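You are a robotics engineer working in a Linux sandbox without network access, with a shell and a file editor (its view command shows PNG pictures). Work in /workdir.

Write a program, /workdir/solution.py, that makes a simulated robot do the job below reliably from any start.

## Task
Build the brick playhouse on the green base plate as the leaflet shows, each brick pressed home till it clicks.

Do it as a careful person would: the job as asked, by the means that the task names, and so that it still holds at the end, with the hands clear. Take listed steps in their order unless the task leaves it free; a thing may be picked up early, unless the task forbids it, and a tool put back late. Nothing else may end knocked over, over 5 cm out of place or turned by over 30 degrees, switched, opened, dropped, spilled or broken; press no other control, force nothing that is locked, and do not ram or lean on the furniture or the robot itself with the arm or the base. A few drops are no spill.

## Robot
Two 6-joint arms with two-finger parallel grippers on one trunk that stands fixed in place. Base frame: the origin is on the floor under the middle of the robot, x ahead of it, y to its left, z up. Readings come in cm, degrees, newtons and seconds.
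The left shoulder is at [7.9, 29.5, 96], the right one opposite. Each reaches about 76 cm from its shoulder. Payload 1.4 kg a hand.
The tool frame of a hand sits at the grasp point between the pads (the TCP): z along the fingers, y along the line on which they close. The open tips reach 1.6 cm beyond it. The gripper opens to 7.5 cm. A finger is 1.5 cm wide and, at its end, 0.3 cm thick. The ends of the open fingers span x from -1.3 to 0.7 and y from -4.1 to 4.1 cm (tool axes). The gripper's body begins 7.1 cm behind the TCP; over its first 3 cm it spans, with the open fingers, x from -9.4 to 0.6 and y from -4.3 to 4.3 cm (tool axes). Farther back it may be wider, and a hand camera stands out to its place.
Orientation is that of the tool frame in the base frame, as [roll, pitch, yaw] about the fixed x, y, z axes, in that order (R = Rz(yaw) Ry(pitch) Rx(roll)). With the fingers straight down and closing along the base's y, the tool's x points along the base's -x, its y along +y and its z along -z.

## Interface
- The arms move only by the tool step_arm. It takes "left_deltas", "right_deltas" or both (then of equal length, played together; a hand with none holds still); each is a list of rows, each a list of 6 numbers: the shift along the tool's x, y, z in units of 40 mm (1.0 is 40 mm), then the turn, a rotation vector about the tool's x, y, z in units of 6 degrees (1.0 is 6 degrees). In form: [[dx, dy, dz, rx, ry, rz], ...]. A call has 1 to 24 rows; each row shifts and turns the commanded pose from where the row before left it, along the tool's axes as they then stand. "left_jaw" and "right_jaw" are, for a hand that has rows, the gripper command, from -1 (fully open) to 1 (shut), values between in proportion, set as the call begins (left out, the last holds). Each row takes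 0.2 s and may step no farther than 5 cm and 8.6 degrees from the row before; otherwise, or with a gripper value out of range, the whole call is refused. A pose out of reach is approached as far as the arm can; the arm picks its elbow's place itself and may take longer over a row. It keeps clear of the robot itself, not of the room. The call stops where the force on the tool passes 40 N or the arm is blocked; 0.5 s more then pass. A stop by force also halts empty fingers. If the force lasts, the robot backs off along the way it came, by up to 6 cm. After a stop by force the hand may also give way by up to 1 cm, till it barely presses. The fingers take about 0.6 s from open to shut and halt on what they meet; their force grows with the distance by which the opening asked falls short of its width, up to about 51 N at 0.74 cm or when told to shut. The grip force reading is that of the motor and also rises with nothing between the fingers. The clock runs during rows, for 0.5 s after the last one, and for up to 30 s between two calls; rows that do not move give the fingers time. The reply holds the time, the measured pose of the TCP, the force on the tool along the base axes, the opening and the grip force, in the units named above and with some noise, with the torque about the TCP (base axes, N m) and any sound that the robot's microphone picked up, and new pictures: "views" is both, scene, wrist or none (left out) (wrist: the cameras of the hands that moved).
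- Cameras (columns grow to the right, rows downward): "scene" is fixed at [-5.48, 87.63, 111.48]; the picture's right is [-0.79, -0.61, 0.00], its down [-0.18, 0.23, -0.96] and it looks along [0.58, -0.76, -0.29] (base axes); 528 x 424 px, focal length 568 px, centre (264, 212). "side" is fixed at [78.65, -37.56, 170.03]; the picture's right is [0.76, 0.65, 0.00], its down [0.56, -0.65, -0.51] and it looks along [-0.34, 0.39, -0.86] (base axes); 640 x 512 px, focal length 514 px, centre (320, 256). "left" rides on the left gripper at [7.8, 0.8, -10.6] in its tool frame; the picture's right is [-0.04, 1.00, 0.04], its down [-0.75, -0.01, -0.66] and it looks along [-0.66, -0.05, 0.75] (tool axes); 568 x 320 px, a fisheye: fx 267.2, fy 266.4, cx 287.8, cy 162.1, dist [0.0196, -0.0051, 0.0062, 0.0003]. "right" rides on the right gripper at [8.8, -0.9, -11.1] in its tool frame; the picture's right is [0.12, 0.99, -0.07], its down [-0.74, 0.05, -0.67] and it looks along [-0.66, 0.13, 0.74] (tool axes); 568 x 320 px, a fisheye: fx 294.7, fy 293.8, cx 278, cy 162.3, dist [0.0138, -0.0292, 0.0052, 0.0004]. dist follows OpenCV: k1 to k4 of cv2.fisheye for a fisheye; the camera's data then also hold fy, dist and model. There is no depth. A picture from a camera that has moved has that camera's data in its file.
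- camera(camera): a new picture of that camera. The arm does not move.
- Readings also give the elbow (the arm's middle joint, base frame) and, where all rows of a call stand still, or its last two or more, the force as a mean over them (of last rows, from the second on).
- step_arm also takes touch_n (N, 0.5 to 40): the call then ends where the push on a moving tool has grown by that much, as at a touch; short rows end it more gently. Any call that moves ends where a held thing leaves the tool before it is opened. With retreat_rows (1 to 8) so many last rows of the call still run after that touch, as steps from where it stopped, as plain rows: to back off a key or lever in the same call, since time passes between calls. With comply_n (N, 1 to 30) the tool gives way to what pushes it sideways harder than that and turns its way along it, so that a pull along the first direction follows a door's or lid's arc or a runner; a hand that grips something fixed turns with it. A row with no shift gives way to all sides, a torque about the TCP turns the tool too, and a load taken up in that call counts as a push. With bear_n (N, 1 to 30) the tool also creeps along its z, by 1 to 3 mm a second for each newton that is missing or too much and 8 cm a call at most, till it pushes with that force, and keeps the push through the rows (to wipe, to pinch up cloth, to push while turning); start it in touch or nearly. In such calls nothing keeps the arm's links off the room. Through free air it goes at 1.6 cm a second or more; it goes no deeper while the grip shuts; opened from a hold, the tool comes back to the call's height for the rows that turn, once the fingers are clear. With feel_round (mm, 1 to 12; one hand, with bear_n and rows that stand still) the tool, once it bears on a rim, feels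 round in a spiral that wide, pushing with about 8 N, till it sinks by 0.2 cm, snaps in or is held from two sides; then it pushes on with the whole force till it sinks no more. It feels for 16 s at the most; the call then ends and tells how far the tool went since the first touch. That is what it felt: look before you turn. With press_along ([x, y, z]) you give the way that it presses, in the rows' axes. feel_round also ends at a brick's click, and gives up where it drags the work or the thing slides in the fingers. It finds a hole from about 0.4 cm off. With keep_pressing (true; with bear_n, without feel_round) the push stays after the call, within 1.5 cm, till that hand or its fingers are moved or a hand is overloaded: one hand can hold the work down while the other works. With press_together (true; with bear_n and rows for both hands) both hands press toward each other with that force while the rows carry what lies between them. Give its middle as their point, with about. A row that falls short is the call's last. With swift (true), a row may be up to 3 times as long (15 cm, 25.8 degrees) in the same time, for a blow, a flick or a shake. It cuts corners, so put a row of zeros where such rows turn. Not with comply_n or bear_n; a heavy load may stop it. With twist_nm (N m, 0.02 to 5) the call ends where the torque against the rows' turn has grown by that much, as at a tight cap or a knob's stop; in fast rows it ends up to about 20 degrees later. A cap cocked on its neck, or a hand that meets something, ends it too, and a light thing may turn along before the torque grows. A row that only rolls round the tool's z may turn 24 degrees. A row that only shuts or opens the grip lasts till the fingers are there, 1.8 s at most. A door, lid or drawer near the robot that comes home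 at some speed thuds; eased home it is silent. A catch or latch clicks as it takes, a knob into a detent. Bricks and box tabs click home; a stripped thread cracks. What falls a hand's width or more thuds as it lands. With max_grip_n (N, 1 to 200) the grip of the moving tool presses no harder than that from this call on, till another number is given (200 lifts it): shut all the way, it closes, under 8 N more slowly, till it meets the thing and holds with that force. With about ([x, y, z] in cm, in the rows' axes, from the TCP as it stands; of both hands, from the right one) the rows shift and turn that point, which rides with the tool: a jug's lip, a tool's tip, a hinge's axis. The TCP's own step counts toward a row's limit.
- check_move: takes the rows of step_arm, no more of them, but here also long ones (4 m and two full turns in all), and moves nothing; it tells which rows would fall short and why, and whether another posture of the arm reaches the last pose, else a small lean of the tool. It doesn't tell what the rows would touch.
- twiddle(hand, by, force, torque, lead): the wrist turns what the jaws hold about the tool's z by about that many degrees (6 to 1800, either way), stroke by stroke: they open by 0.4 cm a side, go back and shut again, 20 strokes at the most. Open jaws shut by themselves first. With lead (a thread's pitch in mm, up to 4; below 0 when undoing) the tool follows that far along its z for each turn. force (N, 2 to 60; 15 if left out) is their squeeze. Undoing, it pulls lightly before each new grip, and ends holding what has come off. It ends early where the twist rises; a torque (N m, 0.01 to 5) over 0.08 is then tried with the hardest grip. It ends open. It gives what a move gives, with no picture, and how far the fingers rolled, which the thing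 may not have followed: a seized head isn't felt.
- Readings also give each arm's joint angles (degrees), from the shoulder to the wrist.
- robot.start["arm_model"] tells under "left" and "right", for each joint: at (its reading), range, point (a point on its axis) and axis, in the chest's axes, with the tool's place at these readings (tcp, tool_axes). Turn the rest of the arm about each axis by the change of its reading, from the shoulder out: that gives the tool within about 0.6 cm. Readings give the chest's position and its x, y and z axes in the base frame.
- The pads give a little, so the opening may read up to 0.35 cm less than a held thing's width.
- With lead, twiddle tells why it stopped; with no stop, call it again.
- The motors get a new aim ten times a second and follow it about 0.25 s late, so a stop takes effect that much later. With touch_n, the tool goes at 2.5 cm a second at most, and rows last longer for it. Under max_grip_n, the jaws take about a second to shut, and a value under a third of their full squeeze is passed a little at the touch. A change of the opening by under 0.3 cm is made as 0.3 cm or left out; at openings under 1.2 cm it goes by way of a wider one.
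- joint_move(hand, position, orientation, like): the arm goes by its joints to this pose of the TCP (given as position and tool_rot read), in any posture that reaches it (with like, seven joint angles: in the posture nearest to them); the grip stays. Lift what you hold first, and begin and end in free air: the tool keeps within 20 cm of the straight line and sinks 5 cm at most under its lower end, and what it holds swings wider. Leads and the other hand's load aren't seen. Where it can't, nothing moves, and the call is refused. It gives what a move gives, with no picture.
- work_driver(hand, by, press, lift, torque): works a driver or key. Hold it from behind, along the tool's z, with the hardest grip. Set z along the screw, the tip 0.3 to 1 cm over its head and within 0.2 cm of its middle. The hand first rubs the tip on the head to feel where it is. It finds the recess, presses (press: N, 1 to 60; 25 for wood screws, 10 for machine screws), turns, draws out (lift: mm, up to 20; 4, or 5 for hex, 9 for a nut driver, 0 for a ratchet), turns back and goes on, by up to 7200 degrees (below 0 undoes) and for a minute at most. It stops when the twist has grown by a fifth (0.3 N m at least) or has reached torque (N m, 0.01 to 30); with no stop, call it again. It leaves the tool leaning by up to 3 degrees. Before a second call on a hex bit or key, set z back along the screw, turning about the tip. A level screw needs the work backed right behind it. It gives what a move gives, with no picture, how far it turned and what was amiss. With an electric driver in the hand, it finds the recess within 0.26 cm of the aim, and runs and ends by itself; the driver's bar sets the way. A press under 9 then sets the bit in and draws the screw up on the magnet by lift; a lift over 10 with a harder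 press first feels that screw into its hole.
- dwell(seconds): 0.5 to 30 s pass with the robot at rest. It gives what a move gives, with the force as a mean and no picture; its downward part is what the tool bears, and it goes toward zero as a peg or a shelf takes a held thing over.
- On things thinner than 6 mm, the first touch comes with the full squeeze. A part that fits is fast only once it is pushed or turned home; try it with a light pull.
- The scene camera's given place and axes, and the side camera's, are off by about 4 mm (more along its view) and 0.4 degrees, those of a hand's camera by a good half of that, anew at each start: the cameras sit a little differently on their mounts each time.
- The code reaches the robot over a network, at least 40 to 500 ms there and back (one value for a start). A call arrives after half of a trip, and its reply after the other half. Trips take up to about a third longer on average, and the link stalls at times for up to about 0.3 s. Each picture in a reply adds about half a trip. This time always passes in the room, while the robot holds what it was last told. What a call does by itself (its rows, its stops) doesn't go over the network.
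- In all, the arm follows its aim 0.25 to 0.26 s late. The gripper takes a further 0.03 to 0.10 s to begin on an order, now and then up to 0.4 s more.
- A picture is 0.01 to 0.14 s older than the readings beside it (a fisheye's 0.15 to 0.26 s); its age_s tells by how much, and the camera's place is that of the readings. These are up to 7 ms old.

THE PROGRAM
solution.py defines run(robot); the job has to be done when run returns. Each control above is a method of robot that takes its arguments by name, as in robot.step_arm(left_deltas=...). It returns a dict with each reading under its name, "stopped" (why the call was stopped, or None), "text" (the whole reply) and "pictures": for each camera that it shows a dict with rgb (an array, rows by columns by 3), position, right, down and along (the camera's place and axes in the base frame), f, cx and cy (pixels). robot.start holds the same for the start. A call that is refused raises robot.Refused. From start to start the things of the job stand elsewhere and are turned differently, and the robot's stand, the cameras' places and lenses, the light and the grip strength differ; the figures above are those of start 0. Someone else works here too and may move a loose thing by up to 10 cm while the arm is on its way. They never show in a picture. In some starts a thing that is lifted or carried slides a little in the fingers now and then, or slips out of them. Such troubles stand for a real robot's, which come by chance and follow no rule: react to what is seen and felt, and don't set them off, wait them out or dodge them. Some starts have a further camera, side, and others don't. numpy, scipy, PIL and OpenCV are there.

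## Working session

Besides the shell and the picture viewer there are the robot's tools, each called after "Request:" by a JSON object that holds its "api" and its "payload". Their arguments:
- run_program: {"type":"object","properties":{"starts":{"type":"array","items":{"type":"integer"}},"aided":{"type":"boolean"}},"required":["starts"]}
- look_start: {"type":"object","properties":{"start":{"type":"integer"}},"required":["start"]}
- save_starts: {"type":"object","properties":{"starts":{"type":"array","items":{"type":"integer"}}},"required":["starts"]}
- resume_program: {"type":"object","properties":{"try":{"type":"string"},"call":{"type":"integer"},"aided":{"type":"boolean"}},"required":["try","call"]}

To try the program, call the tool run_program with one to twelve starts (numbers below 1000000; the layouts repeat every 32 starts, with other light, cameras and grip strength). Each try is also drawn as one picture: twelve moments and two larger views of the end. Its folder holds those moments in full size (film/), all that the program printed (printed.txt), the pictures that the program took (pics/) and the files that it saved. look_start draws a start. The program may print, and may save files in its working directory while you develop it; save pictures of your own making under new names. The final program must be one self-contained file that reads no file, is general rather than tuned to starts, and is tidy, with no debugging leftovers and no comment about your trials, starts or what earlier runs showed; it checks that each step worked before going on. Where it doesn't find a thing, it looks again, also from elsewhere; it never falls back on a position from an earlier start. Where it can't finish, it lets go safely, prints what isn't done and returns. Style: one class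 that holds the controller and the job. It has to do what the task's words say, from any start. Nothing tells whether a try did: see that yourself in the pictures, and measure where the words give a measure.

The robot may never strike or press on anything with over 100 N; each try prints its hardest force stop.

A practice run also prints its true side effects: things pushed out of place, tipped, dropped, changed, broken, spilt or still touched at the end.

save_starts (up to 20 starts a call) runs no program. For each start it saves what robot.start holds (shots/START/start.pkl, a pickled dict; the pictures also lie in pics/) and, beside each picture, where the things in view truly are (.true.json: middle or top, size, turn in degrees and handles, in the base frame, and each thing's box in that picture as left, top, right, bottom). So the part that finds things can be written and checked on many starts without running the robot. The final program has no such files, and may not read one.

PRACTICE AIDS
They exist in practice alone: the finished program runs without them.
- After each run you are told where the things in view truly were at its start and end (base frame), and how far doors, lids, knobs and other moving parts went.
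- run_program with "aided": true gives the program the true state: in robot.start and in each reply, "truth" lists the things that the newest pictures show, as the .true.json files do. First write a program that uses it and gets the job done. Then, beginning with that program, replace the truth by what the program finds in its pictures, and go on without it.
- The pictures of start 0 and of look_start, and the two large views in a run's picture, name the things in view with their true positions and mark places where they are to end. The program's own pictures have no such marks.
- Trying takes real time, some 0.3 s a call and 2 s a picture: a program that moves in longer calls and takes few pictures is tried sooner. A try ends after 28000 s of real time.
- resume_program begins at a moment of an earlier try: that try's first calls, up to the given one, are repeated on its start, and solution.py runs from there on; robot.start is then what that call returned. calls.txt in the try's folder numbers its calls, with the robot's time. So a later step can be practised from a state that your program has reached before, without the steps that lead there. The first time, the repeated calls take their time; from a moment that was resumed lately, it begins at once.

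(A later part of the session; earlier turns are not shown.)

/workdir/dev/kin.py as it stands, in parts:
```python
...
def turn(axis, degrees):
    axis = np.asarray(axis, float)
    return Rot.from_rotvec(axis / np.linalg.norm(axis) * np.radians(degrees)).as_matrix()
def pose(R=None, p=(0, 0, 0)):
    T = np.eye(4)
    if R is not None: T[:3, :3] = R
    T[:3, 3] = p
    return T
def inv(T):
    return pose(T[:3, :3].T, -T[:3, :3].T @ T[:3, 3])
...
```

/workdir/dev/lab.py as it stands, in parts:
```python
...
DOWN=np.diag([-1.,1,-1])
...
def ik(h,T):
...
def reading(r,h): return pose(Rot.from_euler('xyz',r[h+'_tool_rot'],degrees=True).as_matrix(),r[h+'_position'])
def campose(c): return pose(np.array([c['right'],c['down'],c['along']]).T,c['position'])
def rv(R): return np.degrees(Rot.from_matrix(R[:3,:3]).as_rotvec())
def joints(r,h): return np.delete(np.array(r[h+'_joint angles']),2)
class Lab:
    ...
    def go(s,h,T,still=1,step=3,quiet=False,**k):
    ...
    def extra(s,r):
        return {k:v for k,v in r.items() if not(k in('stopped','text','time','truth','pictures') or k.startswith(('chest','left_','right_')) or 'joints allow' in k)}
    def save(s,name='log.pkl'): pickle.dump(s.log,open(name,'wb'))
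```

View /workdir/v/a.png

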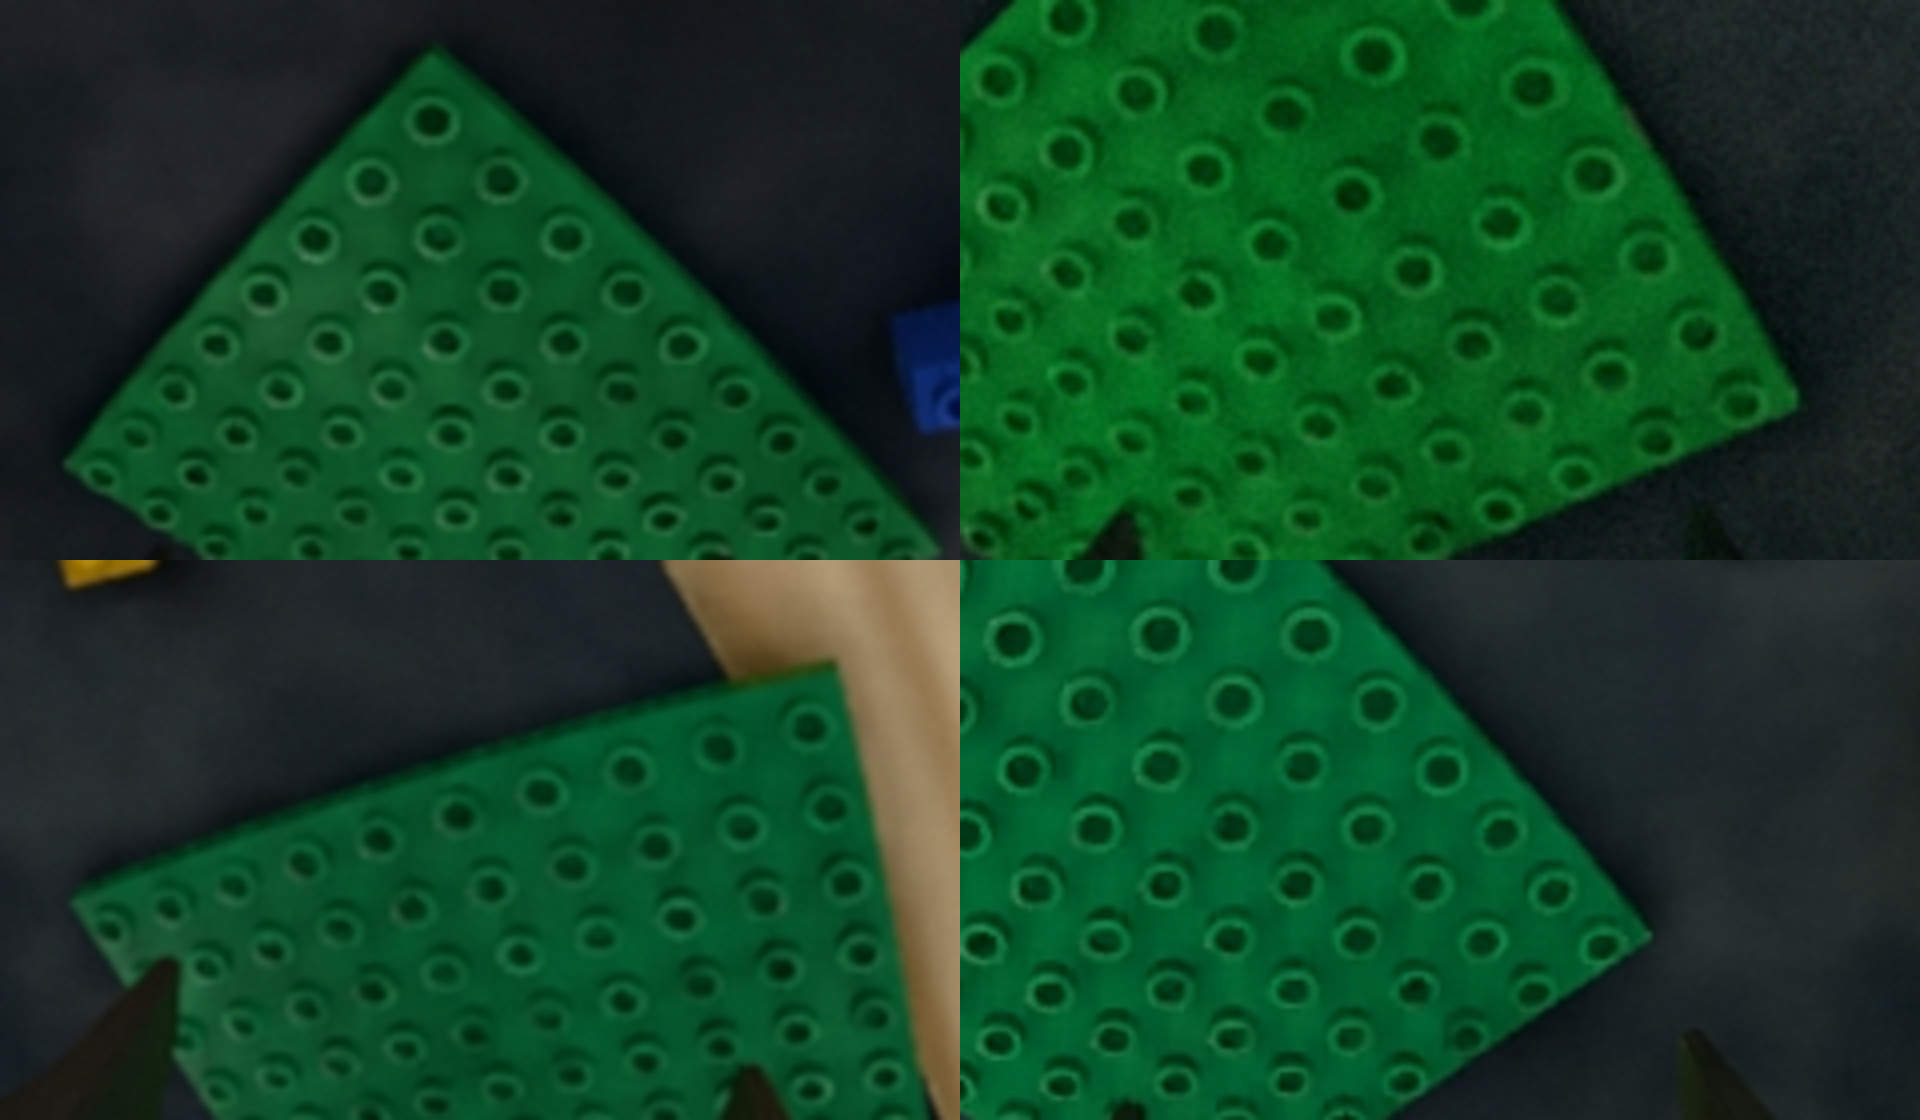

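```bash
cd /workdir/dev && cat > vis0.py <<'E'
from lab import *
from scipy.optimize import least_squares
from scipy import ndimage as ndi
def proj(c,P):
    r=np.hypot(P[...,0],P[...,1])+1e-9; th=np.arctan2(r,P[...,2]); t2=th*th; k=c['dist']
    d=th*(1+t2*(k[0]+t2*(k[1]+t2*(k[2]+t2*k[3]))))/r
    return np.stack([P[...,0]*d*c['f']+c['cx'],P[...,1]*d*c['fy']+c['cy']],-1)
def ap(T,P): return P@T[:3,:3].T+T[:3,3]
def ex(v): return pose(Rot.from_rotvec(np.radians(v[3:])).as_matrix(),v[:3])
def lg(T): return np.r_[T[:3,3],rv(T)]
S=16
yy,xx=np.mgrid[-8:9,-8:9]/S; rr=np.hypot(xx,yy)
ring=np.exp(-((rr-.37)/.07)**2); hole=1/(1+np.exp((rr-.25)/.03)); K=(ring/ring.sum()-hole/hole.sum()).astype('f4')
def plate_fit(c,T):
    """T: plate (origin: centre of stud tops) in camera"""
    g=np.mgrid[-14*S:14*S,-14*S:14*S]/S; P=np.stack([g[1],g[0],0*g[0]],-1)
    img=c['rgb'].astype('f4')
    for it in range(2):
        uv=proj(c,ap(T,P)).astype('f4'); w=cv2.remap(img,uv[...,0],uv[...,1],cv2.INTER_LINEAR)
        b=cv2.GaussianBlur(w,(0,0),3); green=(b[...,1]>1.4*b[...,0]+5)&(b[...,1]>1.15*b[...,2]+5)
        resp=cv2.filter2D(np.log(w[...,1]+10),-1,K)
        pk=(resp==ndi.maximum_filter(resp,15))&(resp>.12)&ndi.binary_erosion(green,iterations=7)
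        y,x=np.nonzero(pk)
        if len(x)<12: return None
        dx=(resp[y,x+1]-resp[y,x-1])/2/(2*resp[y,x]-resp[y,x+1]-resp[y,x-1]); dy=(resp[y+1,x]-resp[y-1,x])/2/(2*resp[y,x]-resp[y+1,x]-resp[y-1,x])
        p=np.c_[x+dx,y+dy]/S-14; pix=proj(c,ap(T,np.c_[p,0*x]))
        seed=p[np.argmin(np.linalg.norm(p-p.mean(0),axis=1))]; d=np.linalg.norm(p-seed,axis=1)
        q=p-seed+(np.floor(seed/1.6)+.5)*1.6
        for rad in (2.7,4,6,9,20):
            G=(np.floor(q/1.6)+.5)*1.6; m=(d<rad)&(np.linalg.norm(G-q,axis=1)<(.5 if rad<3 else .3))
            if m.sum()<5: return None
            if rad<5: q=np.c_[p,np.ones(len(p))]@np.linalg.lstsq(np.c_[p[m],np.ones(m.sum())],G[m],rcond=None)[0]
            else: q=cv2.perspectiveTransform(p[None],cv2.findHomography(p[m],G[m])[0])[0]
        G=G[m]; pix=pix[m]
        sh=max(((i*1.6,j*1.6) for i in range(-2,3) for j in range(-2,3)),key=lambda s:(abs(G+s)<[8,6.4]).all(1).sum()-.01*np.hypot(*s))
        G=np.c_[G+sh,0*G[:,0]]
        r=least_squares(lambda v:(proj(c,ap(T@ex(v),G))-pix).ravel(),np.zeros(6),loss='soft_l1',f_scale=.3)
        T=T@ex(r.x)
    return T,len(G),np.median(abs(r.fun))*1.48,G,pix
if __name__=='__main__':
  out={}
  for s in (5,12,14):
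    L=pickle.load(open(f'../runs/006_start{s}/log.pkl','rb')); t=L[0]['r']['truth'][0]
    B=pose(turn(Z,t['yaw']),np.array(t['centre'])+[0,0,.53])
    for l in L:
        if not l['r']['pictures']: continue
        h=l['h']; c=l['r']['pictures'][h]; C=campose(c); f=plate_fit(c,inv(C)@B)
        if f is None or f[1]<25: continue
        M=reading(l['r'],h); Tt=B@inv(f[0])@inv(C)@M
        out.setdefault((s,h),[]).append((joints(l['r'],h),M,C,f,B,c))
        if s==5: print(s,h,f[1],'%.2f'%f[2],joints(l['r'],h).round(),'dp',Tt[:3,3]-M[:3,3],'dR tool',rv(inv(M)@Tt))
  pickle.dump(out,open('cal.pkl','wb'))
E
python3 vis0.py
```

```text
5 right 58 0.11 [42. 49. 65. 44. 88. -2.] dp [-0.28 -0.07 -0.13] dR tool [ 1.29 -0.15  1.79]
5 right 70 0.10 [42. 49. 69. 44. 97. -2.] dp [-0.26  0.02 -0.09] dR tool [ 1.17 -0.27  1.91]
5 right 66 0.12 [ 49.  53.  63.  51.  86. -25.] dp [-0.12 -0.28 -0.18] dR tool [1.41 0.66 2.07]
5 right 54 0.11 [ 44.  56.  57.  59.  83. -59.] dp [-0.2  -0.23 -0.11] dR tool [0.77 1.33 1.98]
5 right 63 0.13 [ 38.  56.  58.  64.  72. -95.] dp [-0.1  -0.37 -0.07] dR tool [-0.21  1.65  2.04]
5 right 64 0.14 [ 51.  57.  57.  59.  91. -38.] dp [-0.1  -0.27 -0.18] dR tool [1.19 0.96 2.16]
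5 right 63 0.11 [ 42.  69.  36.  65. 100.  27.] dp [-0.1   0.13 -0.14] dR tool [ 1.01 -1.01  1.99]
5 right 74 0.12 [45. 60. 51. 58. 97. 60.] dp [ 0.15 -0.06 -0.23] dR tool [ 0.59 -1.61  2.07]
5 right 45 0.11 [ 39.  57.  53.  66. 105.  84.] dp [ 0.11  0.13 -0.07] dR tool [-0.39 -1.72  2.27]
5 right 56 0.56 [ 50.  43.  78.  40. 102.  47.] dp [0.31 0.01 0.56] dR tool [1.08 0.31 2.36]
5 right 36 0.11 [46. 58. 51. 47. 96.  1.] dp [-0.26 -0.05 -0.18] dR tool [ 1.09 -0.22  1.85]
5 right 64 0.28 [ 46.  27. 109.  34.  90.  -0.] dp [-0.33 -0.08  0.98] dR tool [1.86 0.74 2.28]
5 right 70 0.44 [27. 45. 79. 46. 90. -0.] dp [-0.32  0.31  0.88] dR tool [ 2.05 -0.24  2.13]
5 right 32 0.19 [ 42.  14. 128.  28.  90.   0.] dp [-0.02 -0.16  0.04] dR tool [ 1.33 -0.69  2.23]
5 right 31 0.18 [10. 46. 77. 47. 90. -0.] dp [-1.88  0.34  1.08] dR tool [ 1.62 -0.75  2.05]
5 right 40 0.37 [ 12.   0. 144.  26.  90.   0.] dp [-0.6   0.3   0.93] dR tool [ 1.73 -1.19  2.94]
5 left 69 0.15 [28. 49. 74. 51. 85. -6.] dp [-0.14  0.18  0.06] dR tool [ 0.7  -1.56 -1.37]
5 left 44 0.08 [35. 58. 51. 62. 89.  1.] dp [-0.17  0.16 -0.08] dR tool [ 0.93 -1.29 -1.27]
5 left 52 0.12 [35. 51. 65. 53. 83.  0.] dp [-0.32 -0.02 -0.04] dR tool [ 0.65 -1.37 -0.85]
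5 left 39 0.49 [ 35.  42.  90.  46. 100.  31.] dp [ 0.03 -0.09  0.67] dR tool [ 1.29  1.22 -1.63]
5 left 58 0.12 [28. 55. 62. 61. 91. 53.] dp [-0.02 -0.08  0.09] dR tool [ 1.7   0.04 -1.28]
5 left 73 0.14 [33. 51. 71. 64. 89. 88.] dp [ 0.28  0.01 -0.02] dR tool [ 1.44  1.15 -1.64]
5 left 30 0.56 [ 31.  50.  72.  59. 100.  86.] dp [-0.06  0.37  0.59] dR tool [ 2.62  2.8  -1.27]
5 left 70 0.14 [29. 49. 72. 59. 97. 40.] dp [-0.14 -0.18 -0.02] dR tool [ 1.73 -0.31 -1.47]
5 left 50 0.11 [ 37.  54.  63.  55.  87. -27.] dp [-0.16  0.24 -0.13] dR tool [-0.02 -1.51 -1.32]
5 left 56 0.13 [ 30.  50.  66.  62.  67. -65.] dp [-0.2   0.19  0.04] dR tool [-1.13 -1.42 -0.65]
5 left 69 0.13 [ 46.  43.  88.  54.  99. -78.] dp [-0.27  0.25 -0.36] dR tool [-1.   -1.13 -1.74]
5 left 43 0.61 [ 34.  32. 106.  35.  76. -89.] dp [-0.23 -0.09  0.74] dR tool [-0.66  0.28 -0.45]
5 left 77 0.16 [ 34.  42.  79.  57.  87. -46.] dp [-0.33  0.01 -0.12] dR tool [-0.53 -1.72 -1.25]
5 left 67 0.13 [29. 56. 58. 66. 86. -6.] dp [-0.17 -0.07 -0.05] dR tool [ 0.9  -1.53 -1.13]
5 left 55 0.17 [ 40.  25. 112.  33.  90.   0.] dp [-0.26 -0.04 -0.15] dR tool [ 0.69 -1.55 -1.3 ]
5 left 40 0.14 [ 14.  18. 123.  30.  90.   0.] dp [-0.18 -0.07  0.23] dR tool [ 1.4  -1.7  -1.16]
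```

```bash
cd /workdir/dev && cat > cal1.py <<'E'
from vis0 import *
out=pickle.load(open('cal.pkl','rb'))
for (s,h),D in out.items():
    D=[d for d in D if d[3][2]<.18 and np.linalg.norm((d[4]@inv(d[3][0])@inv(d[2])@d[1])[:3,3]-d[1][:3,3])<1.1]
    def res(v,full=False):
        R=[]
        for q,M,C,f,B,c in D:
            A=turn(Z,-SIDE[h]*q[0]); ph=q[1]+q[2]+q[3]-180; A5=A@turn(Y,ph)
            w=A@[0,v[1],v[2]]+A5[:,0]*v[0]
            T=pose(Rot.from_rotvec(np.radians(w)).as_matrix()@M[:3,:3],M[:3,3]+A@v[3:6])
            Tm=B@ex([0,0,0,0,0,v[12]])@inv(f[0])@inv(C)@M
            e=lg(inv(T@ex(v[6:12]))@Tm); R.append(e)
        R=np.array(R)
        return R if full else np.r_[(R/[.03,.03,.03,.15,.15,.15]).ravel(),v/[3,3,3,.5,.5,.5,.5,.5,.5,.5,.5,3,.3]]
    r=least_squares(res,np.zeros(13),loss='soft_l1'); R=res(r.x,True)
    print(s,h,len(D),'rot',r.x[:3],'pos',r.x[3:6],'cam',r.x[6:12],'rms',np.sqrt((R**2).mean(0)))
    if s==5 and h=='right':
        for d,e in zip(D,R): print('   ',d[0].round(),e)
L=pickle.load(open('../runs/006_start5/log.pkl','rb'))
prev=None
for l in L[5:22]:
    q=ik(l['h'],l['cmd']); M=reading(l['r'],l['h'])
    if prev is not None: print((q-prev).round(0),ik(l['h'],M)-q,M[:3,3]-l['cmd'][:3,3])
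    prev=q
E
python3 cal1.py
```

```text
5 right 10 rot [-1.7  -0.16  0.08] pos [-0.08 -0.15 -0.54] cam [-0.02  0.23 -0.44 -0.22 -0.    2.45] rms [0.06 0.06 0.07 0.12 0.07 0.14]
    [42. 49. 65. 44. 88. -2.] [ 0.02  0.05 -0.01 -0.02 -0.01 -0.23]
    [42. 49. 69. 44. 97. -2.] [-0.01  0.04 -0.08 -0.17 -0.09 -0.13]
    [ 49.  53.  63.  51.  86. -25.] [ 0.07 -0.12  0.04  0.11  0.15  0.07]
    [ 44.  56.  57.  59.  83. -59.] [-0.04  0.01 -0.01  0.03  0.   -0.01]
    [ 38.  56.  58.  64.  72. -95.] [-0.06  0.   -0.05  0.11 -0.03  0.07]
    [ 51.  57.  57.  59.  91. -38.] [ 0.09 -0.11  0.05 -0.01  0.11  0.16]
    [ 42.  69.  36.  65. 100.  27.] [-0.01  0.02 -0.   -0.08 -0.02 -0.05]
    [45. 60. 51. 58. 97. 60.] [-0.15 -0.06  0.17  0.22 -0.09  0.05]
    [ 39.  57.  53.  66. 105.  84.] [ 0.03  0.03 -0.05 -0.02 -0.03  0.21]
    [46. 58. 51. 47. 96.  1.] [ 0.01 -0.02  0.02 -0.19  0.05 -0.2 ]
5 left 13 rot [-0.97 -1.49  0.92] pos [-0.12  0.07 -0.53] cam [-0.01 -0.24 -0.49  0.    0.12 -0.43] rms [0.07 0.1  0.13 0.18 0.12 0.15]
12 right 5 rot [-0.06  3.25  0.18] pos [-0.8  -0.51  0.3 ] cam [-0.55 -0.16  0.37 -0.35 -0.17 -4.46] rms [0.01 0.21 0.29 0.04 0.13 0.09]
12 left 10 rot [ 0.08 -3.52  2.42] pos [ 1.09 -0.22  0.64] cam [ 0.45  0.64  0.41  0.31 -0.39  3.58] rms [0.04 0.56 0.2  0.16 0.21 0.08]
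14 right 10 rot [ 0.54  0.55 -0.51] pos [-0.27 -0.3  -0.36] cam [ 0.09 -0.04 -0.13 -0.01 -0.14 -0.41] rms [0.07 0.09 0.05 0.1  0.11 0.15]
14 left 12 rot [-0.21 -2.58 -0.25] pos [ 0.19 -0.6  -0.56] cam [ 0.01  0.23 -0.55 -0.02  0.04  1.47] rms [0.08 0.13 0.17 0.2  0.17 0.14]
[  6.  35. -11. -37.   4. -38.] [-0.29 -0.49  0.26 -0.07 -0.05  0.12] [ 0.13 -0.15  0.25]
[ -3.   7. -13.  -4.  -6.  -3.] [ 0.01 -0.48  0.28  0.03  0.25  0.12] [-0.01 -0.08  0.26]
[-1. -1.  4. -0.  9. -1.] [ 0.12  0.39 -0.03 -0.07 -0.3   0.13] [-0.16  0.13 -0.32]
[  7.   4.  -6.   7. -11. -22.] [ 0.01 -0.27  0.09  0.03  0.32  0.13] [ 0.06 -0.05  0.18]
[ -4.   4.  -6.   8.  -3. -34.] [ 0.05 -0.38  0.01  0.04  0.32  0.  ] [0.09 0.02 0.32]
[ -6.  -6.   6.   5. -14. -36.] [ 0.04  0.49 -0.21  0.29  0.03  0.12] [-0.13 -0.06 -0.31]
[-0.  5. -5. -1.  4. -1.] [ 0.14 -0.5   0.09  0.5  -0.22  0.33] [-0.24  0.05  0.37]
[13.  2. -2. -4. 19. 57.] [-0.05 -0.83  0.98 -0.61 -0.15 -0.11] [-0.01 -0.02  0.25]
[ -9.  11. -20.   5.   9.  65.] [ 0.02 -0.14 -0.18  0.14 -0.16 -0.09] [0.   0.08 0.2 ]
[  4. -10.  16.  -7.  -3.  33.] [-0.11  0.51 -0.53  0.36  0.05 -0.04] [ 0.07 -0.1  -0.21]
[  1.  12. -24.  24.   9.  32.] [-0.12 -1.16  1.8  -0.98 -0.11 -0.39] [ 0.03 -0.08  0.23]
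[ -7. -15.  25. -16.  -1.  -8.] [-0.01  0.14 -0.1   0.16  0.12  0.15] [-0.01 -0.06 -0.08]
[ 11. -14.  25. -26.  -3. -37.] [-0.25  0.09  0.41 -0.2   0.03 -0.04] [ 0.07 -0.27 -0.27]
[ -5.  16. -27.   8.  -6. -46.] [-0.02 -0.62  0.8  -0.47  0.08 -0.01] [ 0.01 -0.06  0.2 ]
[  0. -32.  59. -14.  -6.  -1.] [-0.31  0.27 -0.09  0.12  0.17 -0.2 ] [ 0.14 -0.22 -0.12]
[-19.  18. -31.  12.   0.  -0.] [-0.03 -0.21  0.21 -0.1  -0.04 -0.22] [-0.01 -0.04  0.07]
```

```bash
cd /workdir
cat > solution.py <<'E'
import sys; sys.path.insert(0,'/workdir/dev')
from lab import *
def run(robot):
    L=Lab(robot); h='left'
    T=pose(DOWN,[46,30,88]); L.go(h,T,quiet=True)
    def step(d,w=(0,0,0),**k):
        T=L.cmd[h].copy(); T[:3,3]+=d; T[:3,:3]=Rot.from_rotvec(np.radians(w)).as_matrix()@T[:3,:3]
        L.go(h,T,quiet=True,**k); M=reading(L.r,h)
        print(L.r['time'],d,w,'pos',M[:3,3]-[46,30,88],'err',M[:3,3]-T[:3,3],ik(h,M)-ik(h,T),L.r.get(h+'_mean force'))
    step((0,0,-3),step=.5)
    step((0,0,0),still=8)
    for d in [(0,.1,0)]*4+[(0,-.1,0)]*6+[(.1,0,0)]*4+[(-.1,0,0)]*5+[(0,0,.2)]*5+[(0,0,-.2)]*5: step(d,still=2)
    for w in [(0,0,.5)]*2+[(0,0,-.5)]*3+[(0,1,0)]*2+[(0,-1,0)]*2: step((0,0,0),w,still=2)
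E
```

```text
(no output)
```

Request:
{"api": "run_program", "payload": {"starts": [5], "aided": true}}

```text
start 5: the program ran to its end; ended at 60 s after 41 calls; force stops 0; side effects: none; picture: runs/007_start5/film.png
truly, at the start (base frame, cm): green base plate middle [42.1, 5.0, 74.7], turned -90.0 degrees; yellow two-by-three brick middle [45.8, 40.3, 75.4], turned -121.0 degrees; yellow two-by-three brick middle [30.4, -4.9, 75.4], turned 169.0 degrees; yellow one-by-two brick middle [40.2, 42.9, 75.4], turned -54.0 degrees; grey two-by-two building tile middle [50.1, -22.4, 74.5], turned -177.0 degrees; blue one-by-two brick middle [30.0, 38.8, 75.4], turned 171.0 degrees; blue one-by-two brick middle [32.2, 8.4, 75.4], turned 154.0 degrees; yellow one-by-six brick middle [30.1, -36.1, 75.4], turned 7.0 degrees; red round brick middle [26.6, -25.5, 75.4], turned 116.0 degrees; yellow one-by-six brick middle [31.0, -13.8, 75.4], turned 82.0 degrees; white one-by-two window frame middle [30.9, 31.3, 76.3], turned 91.0 degrees; white one-by-two window frame middle [45.4, -10.0, 76.3], turned 35.0 degrees; white three-by-six building plate middle [35.0, 22.5, 74.7], turned 82.0 degrees; yellow two-by-three brick middle [38.6, -47.4, 74.5], turned 88.0 degrees; orange two-by-three sloped brick middle [26.8, -11.5, 75.4], turned 171.0 degrees; orange two-by-three sloped brick middle [44.5, -36.1, 75.4], turned -54.0 degrees
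truly, at the end (base frame, cm): green base plate middle [42.1, 5.0, 74.7], turned -90.0 degrees; yellow two-by-three brick middle [45.8, 40.3, 75.4], turned -121.0 degrees; yellow two-by-three brick middle [30.4, -4.9, 75.4], turned 169.0 degrees; yellow one-by-two brick middle [40.2, 42.9, 75.4], turned -54.0 degrees; grey two-by-two building tile middle [50.1, -22.4, 74.5], turned -177.0 degrees; blue one-by-two brick middle [30.0, 38.8, 75.4], turned 171.0 degrees; blue one-by-two brick middle [32.2, 8.4, 75.4], turned 154.0 degrees; yellow one-by-six brick middle [30.1, -36.1, 75.4], turned 7.0 degrees; red round brick middle [26.6, -25.5, 75.4], turned 116.0 degrees; yellow one-by-six brick middle [31.0, -13.8, 75.4], turned 82.0 degrees; white one-by-two window frame middle [30.9, 31.3, 76.3], turned 91.0 degrees; white one-by-two window frame middle [45.4, -10.0, 76.3], turned 35.0 degrees; white three-by-six building plate middle [35.0, 22.5, 74.7], turned 82.0 degrees; yellow two-by-three brick middle [38.6, -47.4, 74.5], turned 88.0 degrees; orange two-by-three sloped brick middle [26.8, -11.5, 75.4], turned 171.0 degrees; orange two-by-three sloped brick middle [44.5, -36.1, 75.4], turned -54.0 degrees
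-0.92]
34.9 (0, 0, 0.2) (0, 0, 0) pos [-0.21 -0.02 -3.12] err [-0.11  0.18 -0.32] [-0.16  0.25  0.37 -0.32  0.2  -0.16] [2.27, 0.57, -0.28]
36.3 (0, 0, 0.2) (0, 0, 0) pos [-0.2  -0.02 -2.97] err [-0.1   0.18 -0.37] [-0.16  0.4   0.24 -0.24  0.2  -0.16] [2.44, -0.01, -1.26]
37.6 (0, 0, 0.2) (0, 0, 0) pos [-0.17 -0.04 -2.82] err [-0.07  0.16 -0.42] [-0.13  0.5   0.19 -0.29  0.2  -0.13] [-0.15, 0.4, -1.03]
39.0 (0, 0, 0.2) (0, 0, 0) pos [-0.16  0.   -2.59] err [-0.06  0.2  -0.39] [-0.18  0.61 -0.05 -0.06  0.2  -0.18] [0.4, 0.38, -1.56]
40.5 (0, 0, 0.2) (0, 0, 0) pos [-0.19 -0.02 -2.37] err [-0.09  0.18 -0.37] [-0.16  0.31  0.39 -0.4   0.2  -0.16] [0.99, 0.25, -1.07]
41.9 (0, 0, -0.2) (0, 0, 0) pos [-0.17 -0.05 -2.39] err [-0.07  0.15 -0.19] [-0.12  0.26  0.06 -0.01  0.2  -0.12] [0.51, 0.56, 0.27]
43.3 (0, 0, -0.2) (0, 0, 0) pos [-0.14 -0.05 -2.47] err [-0.04  0.15 -0.07] [-0.12  0.15 -0.07  0.11  0.2  -0.12] [1.83, 0.19, 0.18]
44.6 (0, 0, -0.2) (0, 0, 0) pos [-0.12 -0.02 -2.67] err [-0.02  0.18 -0.07] [-0.16 -0.01  0.18 -0.17  0.2  -0.16] [2.56, 0.26, 0.35]
46.0 (0, 0, -0.2) (0, 0, 0) pos [-0.08 -0.03 -2.69] err [0.02 0.17 0.11] [-0.14 -0.12 -0.06  0.09  0.2  -0.14] [0.21, 0.06, 0.46]
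47.4 (0, 0, -0.2) (0, 0, 0) pos [ 0.04 -0.04 -2.79] err [0.14 0.16 0.21] [-0.13 -0.21 -0.19  0.01  0.2  -0.13] [1.18, 0.15, 1.02]
48.9 (0, 0, 0) (0, 0, 0.5) pos [ 0.03 -0.08 -2.79] err [0.13 0.12 0.21] [-0.04 -0.23 -0.16 -0.01  0.3  -0.04] [0.27, 0.17, 1.02]
50.3 (0, 0, 0) (0, 0, 0.5) pos [ 0.04 -0.08 -2.78] err [0.14 0.12 0.22] [-0.03 -0.21 -0.21  0.03  0.31 -0.13] [0.06, 0.08, 0.68]
51.7 (0, 0, 0) (0, 0, -0.5) pos [ 0.02 -0.11 -2.77] err [0.12 0.09 0.23] [-0.01 -0.17 -0.31  0.18  0.3   0.09] [-0.54, -0.02, 0.09]
53.1 (0, 0, 0) (0, 0, -0.5) pos [ 0.01 -0.12 -2.77] err [0.11 0.08 0.23] [-0.02 -0.19 -0.26  0.16  0.3   0.28] [-0.51, 0.38, 0.24]
54.5 (0, 0, 0) (0, 0, -0.5) pos [-0.01 -0.1  -2.82] err [0.09 0.1  0.18] [-0.08  0.   -0.44  0.34  0.3   0.52] [-1.0, 0.33, 0.57]
55.9 (0, 0, 0) (0, 1, 0) pos [-0.1  -0.1  -2.96] err [0.   0.1  0.04] [-0.12 -0.24  0.28 -0.24  0.11  0.18] [-4.56, 0.24, 0.58]
57.2 (0, 0, 0) (0, 1, 0) pos [-0.08 -0.1  -2.95] err [0.02 0.1  0.05] [-0.13 -0.09  0.02 -0.03  0.02 -0.03] [-5.35, 0.2, -0.29]
58.6 (0, 0, 0) (0, -1, 0) pos [-0.22 -0.11 -3.3 ] err [-0.12  0.09 -0.3 ] [-0.12  0.75 -0.44  0.49  0.01 -0.02] [4.17, 0.26, -0.3]
60.0 (0, 0, 0) (0, -1, 0) pos [-0.18 -0.12 -3.31] err [-0.08  0.08 -0.31] [-0.14  0.53 -0.1   0.07 -0.1  -0.14] [5.2, 0.05, -0.15]
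```

```bash
cd /workdir && head -26 runs/007_start5/printed.txt
```

```text
4.9 (0, 0, -3) (0, 0, 0) pos [ 0.09  0.1  -2.71] err [0.09 0.1  0.29] [-0.05  0.04 -0.75  0.71  0.2  -0.05] None
7.5 (0, 0, 0) (0, 0, 0) pos [ 0.09  0.1  -2.7 ] err [0.09 0.1  0.3 ] [-0.05  0.04 -0.76  0.73  0.2  -0.05] [-0.25, 0.05, 0.51]
8.8 (0, 0.1, 0) (0, 0, 0) pos [ 0.09  0.12 -2.73] err [0.09 0.02 0.27] [ 0.05  0.05 -0.72  0.67  0.2   0.05] [1.29, -0.61, 1.0]
10.2 (0, 0.1, 0) (0, 0, 0) pos [ 0.1   0.15 -2.75] err [ 0.1  -0.05  0.25] [ 0.14  0.09 -0.74  0.65  0.2   0.14] [-0.87, -0.18, 0.65]
11.6 (0, 0.1, 0) (0, 0, 0) pos [ 0.04  0.24 -2.9 ] err [ 0.04 -0.06  0.1 ] [ 0.15  0.24 -0.62  0.58  0.2   0.15] [-2.28, -0.03, -0.38]
12.9 (0, 0.1, 0) (0, 0, 0) pos [ 0.05  0.33 -2.92] err [ 0.05 -0.07  0.08] [ 0.17  0.28 -0.64  0.56  0.2   0.17] [0.35, -0.33, 0.16]
14.3 (0, -0.1, 0) (0, 0, 0) pos [ 0.01  0.32 -2.96] err [0.01 0.02 0.04] [ 0.05  0.31 -0.59  0.57  0.2   0.05] [2.36, -0.34, 0.18]
15.7 (0, -0.1, 0) (0, 0, 0) pos [-0.01  0.28 -2.96] err [-0.01  0.08  0.04] [-0.02  0.27 -0.5   0.53  0.2  -0.12] [1.56, -0.22, 0.31]
17.1 (0, -0.1, 0) (0, 0, 0) pos [ 0.01  0.21 -3.  ] err [0.01 0.11 0.  ] [-0.06  0.23 -0.37  0.34  0.2  -0.16] [0.23, 0.27, 0.24]
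18.4 (0, -0.1, 0) (0, 0, 0) pos [ 0.01  0.21 -3.  ] err [0.01 0.21 0.  ] [-0.19  0.23 -0.37  0.34  0.2  -0.29] [1.14, 0.03, 0.25]
19.8 (0, -0.1, 0) (0, 0, 0) pos [-0.01  0.17 -2.99] err [-0.01  0.27  0.01] [-0.26  0.29 -0.46  0.48  0.2  -0.36] [-0.31, 0.22, -0.2]
21.2 (0, -0.1, 0) (0, 0, 0) pos [ 0.01  0.04 -2.99] err [0.01 0.24 0.01] [-0.22  0.33 -0.55  0.51  0.2  -0.32] [-0.57, 0.04, -0.05]
22.5 (0.1, 0, 0) (0, 0, 0) pos [ 0.06  0.   -2.88] err [-0.04  0.2   0.12] [-0.18  0.15 -0.48  0.64  0.2  -0.18] [-4.77, 0.39, -0.4]
23.9 (0.1, 0, 0) (0, 0, 0) pos [ 0.05 -0.01 -2.86] err [-0.15  0.19  0.14] [-0.17 -0.13 -0.05  0.48  0.2  -0.17] [-2.11, 0.06, -0.22]
25.3 (0.1, 0, 0) (0, 0, 0) pos [ 0.3  -0.05 -2.83] err [-0.    0.15  0.17] [-0.12  0.11 -0.56  0.64  0.2  -0.12] [-4.32, 0.36, -0.45]
26.7 (0.1, 0, 0) (0, 0, 0) pos [ 0.42 -0.04 -2.77] err [0.02 0.16 0.23] [-0.13  0.02 -0.55  0.63  0.2  -0.13] [-5.47, 0.29, -0.18]
28.0 (-0.1, 0, 0) (0, 0, 0) pos [ 0.39 -0.02 -2.79] err [0.09 0.18 0.21] [-0.16  0.2  -0.82  0.72  0.2  -0.16] [2.71, 0.13, 0.52]
29.4 (-0.1, 0, 0) (0, 0, 0) pos [ 0.27  0.   -2.93] err [0.07 0.2  0.07] [-0.18  0.45 -0.89  0.74  0.2  -0.18] [2.06, 0.15, 0.21]
30.8 (-0.1, 0, 0) (0, 0, 0) pos [ 0.06  0.09 -3.2 ] err [-0.04  0.29 -0.2 ] [-0.31  0.34 -0.07  0.03  0.2  -0.21] [5.21, -0.18, -0.13]
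32.1 (-0.1, 0, 0) (0, 0, 0) pos [-0.08  0.   -3.26] err [-0.08  0.2  -0.26] [-0.18  0.29  0.17 -0.15  0.2  -0.18] [2.28, -0.34, -0.33]
33.5 (-0.1, 0, 0) (0, 0, 0) pos [-0.19 -0.02 -3.26] err [-0.09  0.18 -0.26] [-0.16  0.26  0.21 -0.17  0.2  -0.16] [2.85, -0.08, -0.92]
34.9 (0, 0, 0.2) (0, 0, 0) pos [-0.21 -0.02 -3.12] err [-0.11  0.18 -0.32] [-0.16  0.25  0.37 -0.32  0.2  -0.16] [2.27, 0.57, -0.28]
36.3 (0, 0, 0.2) (0, 0, 0) pos [-0.2  -0.02 -2.97] err [-0.1   0.18 -0.37] [-0.16  0.4   0.24 -0.24  0.2  -0.16] [2.44, -0.01, -1.26]
37.6 (0, 0, 0.2) (0, 0, 0) pos [-0.17 -0.04 -2.82] err [-0.07  0.16 -0.42] [-0.13  0.5   0.19 -0.29  0.2  -0.13] [-0.15, 0.4, -1.03]
39.0 (0, 0, 0.2) (0, 0, 0) pos [-0.16  0.   -2.59] err [-0.06  0.2  -0.39] [-0.18  0.61 -0.05 -0.06  0.2  -0.18] [0.4, 0.38, -1.56]
40.5 (0, 0, 0.2) (0, 0, 0) pos [-0.19 -0.02 -2.37] err [-0.09  0.18 -0.37] [-0.16  0.31  0.39 -0.4   0.2  -0.16] [0.99, 0.25, -1.07]
```

```bash
cd /workdir
cat > dev/lab2.py <<'E'
from vis0 import *
CAL={'left':([-.97,-1.49,.92],[-.12,.07,-.05],-.43),'right':([-1.7,-.16,.08],[-.08,-.15,-.1],2.45)}
def true(h,M):
    q=ik(h,M); v,p,roll=CAL[h]
    A=turn(Z,-SIDE[h]*q[0]); A5=A@turn(Y,q[1]+q[2]+q[3]-180)
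    w=A@[0,v[1],v[2]]+A5[:,0]*v[0]
    return pose(Rot.from_rotvec(np.radians(w)).as_matrix()@M[:3,:3]@turn(Z,roll),M[:3,3]+A@p)
def untrue(h,T):
    M=T
    for i in range(3): M=M@inv(true(h,M))@T
    return M
def up(z): return pose(None,[0,0,z])
class Lab2(Lab):
    def now(s,h): return true(h,reading(s.r,h))
    def to(s,h,T,n=1,**k):
        M=untrue(h,T); assert ok(h,M)
        for i in range(n):
            s.cmd[h]=reading(s.r,h)
            if i and np.linalg.norm(s.cmd[h][:2,3]-M[:2,3])<.04: break
            s.go(h,M,quiet=True,**k)
        return s.r
    def by(s,h,d,**k):
        s.cmd[h]=reading(s.r,h); return s.go(h,pose(None,d)@s.cmd[h],quiet=True,**k)
    def raw(s,h,rows,**k):
        if 'jaw' in k: k[h+'_jaw']=k.pop('jaw')
        s.r=s.robot.step_arm(**{h+'_deltas':rows},**k); s.log.append(dict(h=h,r=s.r)); return s.r
    def tell(s,h,tag,*idx):
        r=s.r; T=s.now(h)
        print(tag,r['time'],T[:3,3],'F',r.get(h+'_mean force',r[h+'_wrist_force']),'gap',r[h+'_finger_gap'],r[h+'_gripper_force'],r['stopped'] or '',s.extra(r) or '',*[(r['truth'][i]['centre'],r['truth'][i]['yaw'],r['truth'][i]['tilt']) for i in idx])
def jaw(g): return float(np.clip(1-g/3.75,-1,1))
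Z6=[0.]*6
E
cat > solution.py <<'E'
import sys; sys.path.insert(0,'/workdir/dev')
from lab2 import *
def run(robot):
    L=Lab2(robot); h='left'
    L.go('right',pose(turn(Z,50)@turn(Y,-30)@DOWN,[37,-6,82]),quiet=True)
    tr=robot.start['truth']; t=tr[1]; z0=74.2
    G=pose(DOWN,[0,0,.7+1.6])
    B=pose(turn(Z,t['yaw']+180),t['centre'][:2]+[z0])
    L.to(h,up(4)@B@G,jaw=jaw(5)); L.to(h,B@G,n=2,step=1,views='wrist'); L.tell(h,'at',1)
    L.raw(h,[Z6]*4,jaw=1,views='wrist'); L.tell(h,'shut',1)
    L.to(h,up(6)@B@G,views='wrist'); L.tell(h,'lift',1)
    P=pose(turn(Z,-90),[42.1,5.0,z0]); D=P@pose(turn(Z,90),[-4.8,2.4,.64]); print(D[:3,3])
    L.to(h,up(5)@D@G); L.to(h,up(1)@D@G,n=3,step=1,views='wrist'); L.tell(h,'over',1,0)
    L.by(h,[0,0,-2],step=.15,touch_n=4,views='wrist'); L.tell(h,'touch',1,0); robot.camera(camera='right')
    L.raw(h,[Z6]*4,views='wrist'); L.tell(h,'rest',1,0)
    for f in (5,10,15,20,30):
        L.raw(h,[Z6]*8,bear_n=f,views='wrist'); L.tell(h,f'bear{f}',1,0)
    robot.camera(camera='right')
    L.raw(h,[Z6]*4); L.tell(h,'rest',1,0)
    L.save()
E
```

```text
(no output)
```

Request:
{"api": "run_program", "payload": {"starts": [5], "aided": true}}

```text
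start 5: the program ran to its end; ended at 38 s after 19 calls; force stops 0; side effects: playhouse is still touched; picture: runs/008_start5/film.png
truly, at the start (base frame, cm): green base plate middle [42.1, 5.0, 74.7], turned -90.0 degrees; yellow two-by-three brick middle [45.8, 40.3, 75.4], turned -121.0 degrees; yellow two-by-three brick middle [30.4, -4.9, 75.4], turned 169.0 degrees; yellow one-by-two brick middle [40.2, 42.9, 75.4], turned -54.0 degrees; grey two-by-two building tile middle [50.1, -22.4, 74.5], turned -177.0 degrees; blue one-by-two brick middle [30.0, 38.8, 75.4], turned 171.0 degrees; blue one-by-two brick middle [32.2, 8.4, 75.4], turned 154.0 degrees; yellow one-by-six brick middle [30.1, -36.1, 75.4], turned 7.0 degrees; red round brick middle [26.6, -25.5, 75.4], turned 116.0 degrees; yellow one-by-six brick middle [31.0, -13.8, 75.4], turned 82.0 degrees; white one-by-two window frame middle [30.9, 31.3, 76.3], turned 91.0 degrees; white one-by-two window frame middle [45.4, -10.0, 76.3], turned 35.0 degrees; white three-by-six building plate middle [35.0, 22.5, 74.7], turned 82.0 degrees; yellow two-by-three brick middle [38.6, -47.4, 74.5], turned 88.0 degrees; orange two-by-three sloped brick middle [26.8, -11.5, 75.4], turned 171.0 degrees; orange two-by-three sloped brick middle [44.5, -36.1, 75.4], turned -54.0 degrees
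truly, at the end (base frame, cm): green base plate middle [42.1, 4.9, 74.7], turned -90.0 degrees; yellow two-by-three brick middle [44.5, 9.7, 76.0], turned 180.0 degrees; yellow two-by-three brick middle [30.4, -4.9, 75.4], turned 169.0 degrees; yellow one-by-two brick middle [40.2, 42.9, 75.4], turned -54.0 degrees; grey two-by-two building tile middle [50.1, -22.4, 74.5], turned -177.0 degrees; blue one-by-two brick middle [30.0, 38.8, 75.4], turned 171.0 degrees; blue one-by-two brick middle [32.2, 8.4, 75.4], turned 154.0 degrees; yellow one-by-six brick middle [30.1, -36.1, 75.4], turned 7.0 degrees; red round brick middle [26.6, -25.5, 75.4], turned 116.0 degrees; yellow one-by-six brick middle [31.0, -13.8, 75.4], turned 82.0 degrees; white one-by-two window frame middle [30.9, 31.3, 76.3], turned 91.0 degrees; white one-by-two window frame middle [45.4, -10.0, 76.3], turned 35.0 degrees; white three-by-six building plate middle [35.0, 22.5, 74.7], turned 82.0 degrees; yellow two-by-three brick middle [38.6, -47.4, 74.5], turned 88.0 degrees; orange two-by-three sloped brick middle [26.8, -11.5, 75.4], turned 171.0 degrees; orange two-by-three sloped brick middle [44.5, -36.1, 75.4], turned -54.0 degrees
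at 9.1 [45.74 40.18 76.31] F [-0.8, -0.7, 0.6] gap 4.99 0.1   ([45.8, 40.3, 75.4], -121.0, 0)
shut 11.1 [45.69 40.21 76.26] F [-0.66, -0.55, 0.62] gap 3.07 56.9   ([46.0, 40.3, 75.4], -121.0, 0)
lift 12.8 [45.65 40.28 82.03] F [0.6, 0.5, -2.3] gap 3.07 56.6   ([46.0, 40.3, 81.1], -121.0, 0)
[44.5   9.8  74.84]
over 19.4 [44.48  9.84 78.1 ] F [0.0, 0.0, -0.1] gap 3.07 56.6   ([44.5, 9.7, 77.0], 180.0, 1) ([42.1, 5.0, 74.7], -90.0, 0)
touch 20.9 [44.37  9.83 77.8 ] F [1.4, -0.8, -0.9] gap 3.07 56.5 stopped in row 3 (left hand): the force on the tool changed by as much as was asked; the commanded pose now lies on the row's line, as far along as the tool got {'stopped in row 3 (left hand)': "the force on the tool changed by as much as was asked; the commanded pose now lies on the row's line, as far along as the tool got"} ([44.4, 9.7, 76.6], 180.0, 1) ([42.1, 5.0, 74.7], -90.0, 0)
rest 23.1 [44.37  9.84 77.8 ] F [1.08, -0.83, -0.32] gap 3.07 56.6   ([44.4, 9.7, 76.6], 180.0, 1) ([42.1, 5.0, 74.7], -90.0, 0)
bear5 25.6 [44.4   9.82 77.53] F [0.67, -0.43, 3.57] gap 3.07 56.6   ([44.4, 9.7, 76.4], 180.0, 1) ([42.1, 5.0, 74.7], -90.0, 0)
bear10 28.1 [44.45  9.82 77.3 ] F [0.43, 0.18, 8.91] gap 3.07 56.9   ([44.5, 9.7, 76.3], 180.0, 1) ([42.1, 4.9, 74.7], -90.0, 0)
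bear15 30.6 [44.43  9.79 77.25] F [-0.72, 0.43, 13.4] gap 3.07 56.3   ([44.5, 9.7, 76.3], 180.0, 1) ([42.1, 4.9, 74.7], -90.0, 0)
bear20 33.1 [44.45  9.75 76.94] F [-2.92, 1.82, 17.89] gap 3.07 56.2  {'heard': 'click'} ([44.5, 9.7, 76.0], 180.0, 0) ([42.1, 4.9, 74.7], -90.0, 0)
bear30 35.6 [44.46  9.78 76.85] F [-6.15, 3.02, 25.01] gap 3.07 56.7   ([44.5, 9.7, 76.0], 180.0, 0) ([42.1, 4.9, 74.7], -90.0, 0)
rest 37.8 [44.46  9.78 76.85] F [-4.66, 2.43, 27.2] gap 3.07 56.9   ([44.5, 9.7, 76.0], 180.0, 0) ([42.1, 4.9, 74.7], -90.0, 0)
```

```bash
cd /workdir && cat > dev/sheet.py <<'E'
import sys,glob,cv2,numpy as np
# sheet.py rundir i,j,k|a:b [cols] [x0,y0,x1,y1] [zoom]
fs=[f for f in sorted(glob.glob(sys.argv[1]+'/pics/*.png'),key=lambda f:int(f.split('/')[-1].split('_')[0])) if '/000_' not in f]
a=sys.argv[2]; idx=list(range(len(fs)))[slice(*[int(x) if x else None for x in a.split(':')])] if ':' in a else [int(x) for x in a.split(',')]
cols=int(sys.argv[3]) if len(sys.argv)>3 else 3
ims=[]
for i in idx:
    im=cv2.imread(fs[i])
    if im.shape[0]!=320: im=cv2.resize(im,(568,320))
    if len(sys.argv)>4:
        x0,y0,x1,y1=map(int,sys.argv[4].split(',')); z=float(sys.argv[5]); im=cv2.resize(im[y0:y1,x0:x1],None,fx=z,fy=z,interpolation=cv2.INTER_CUBIC)
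    cv2.putText(im,str(i),(3,16),0,.55,(255,0,255),2); ims.append(im)
while len(ims)%cols: ims.append(ims[0]*0)
cv2.imwrite('/workdir/v/a.png',np.vstack([np.hstack(ims[i:i+cols]) for i in range(0,len(ims),cols)]))
E
python3 dev/sheet.py runs/008_start5 0,2,3,4,5,12 3 130,20,450,240 1.7
```

```text
(no output)
```

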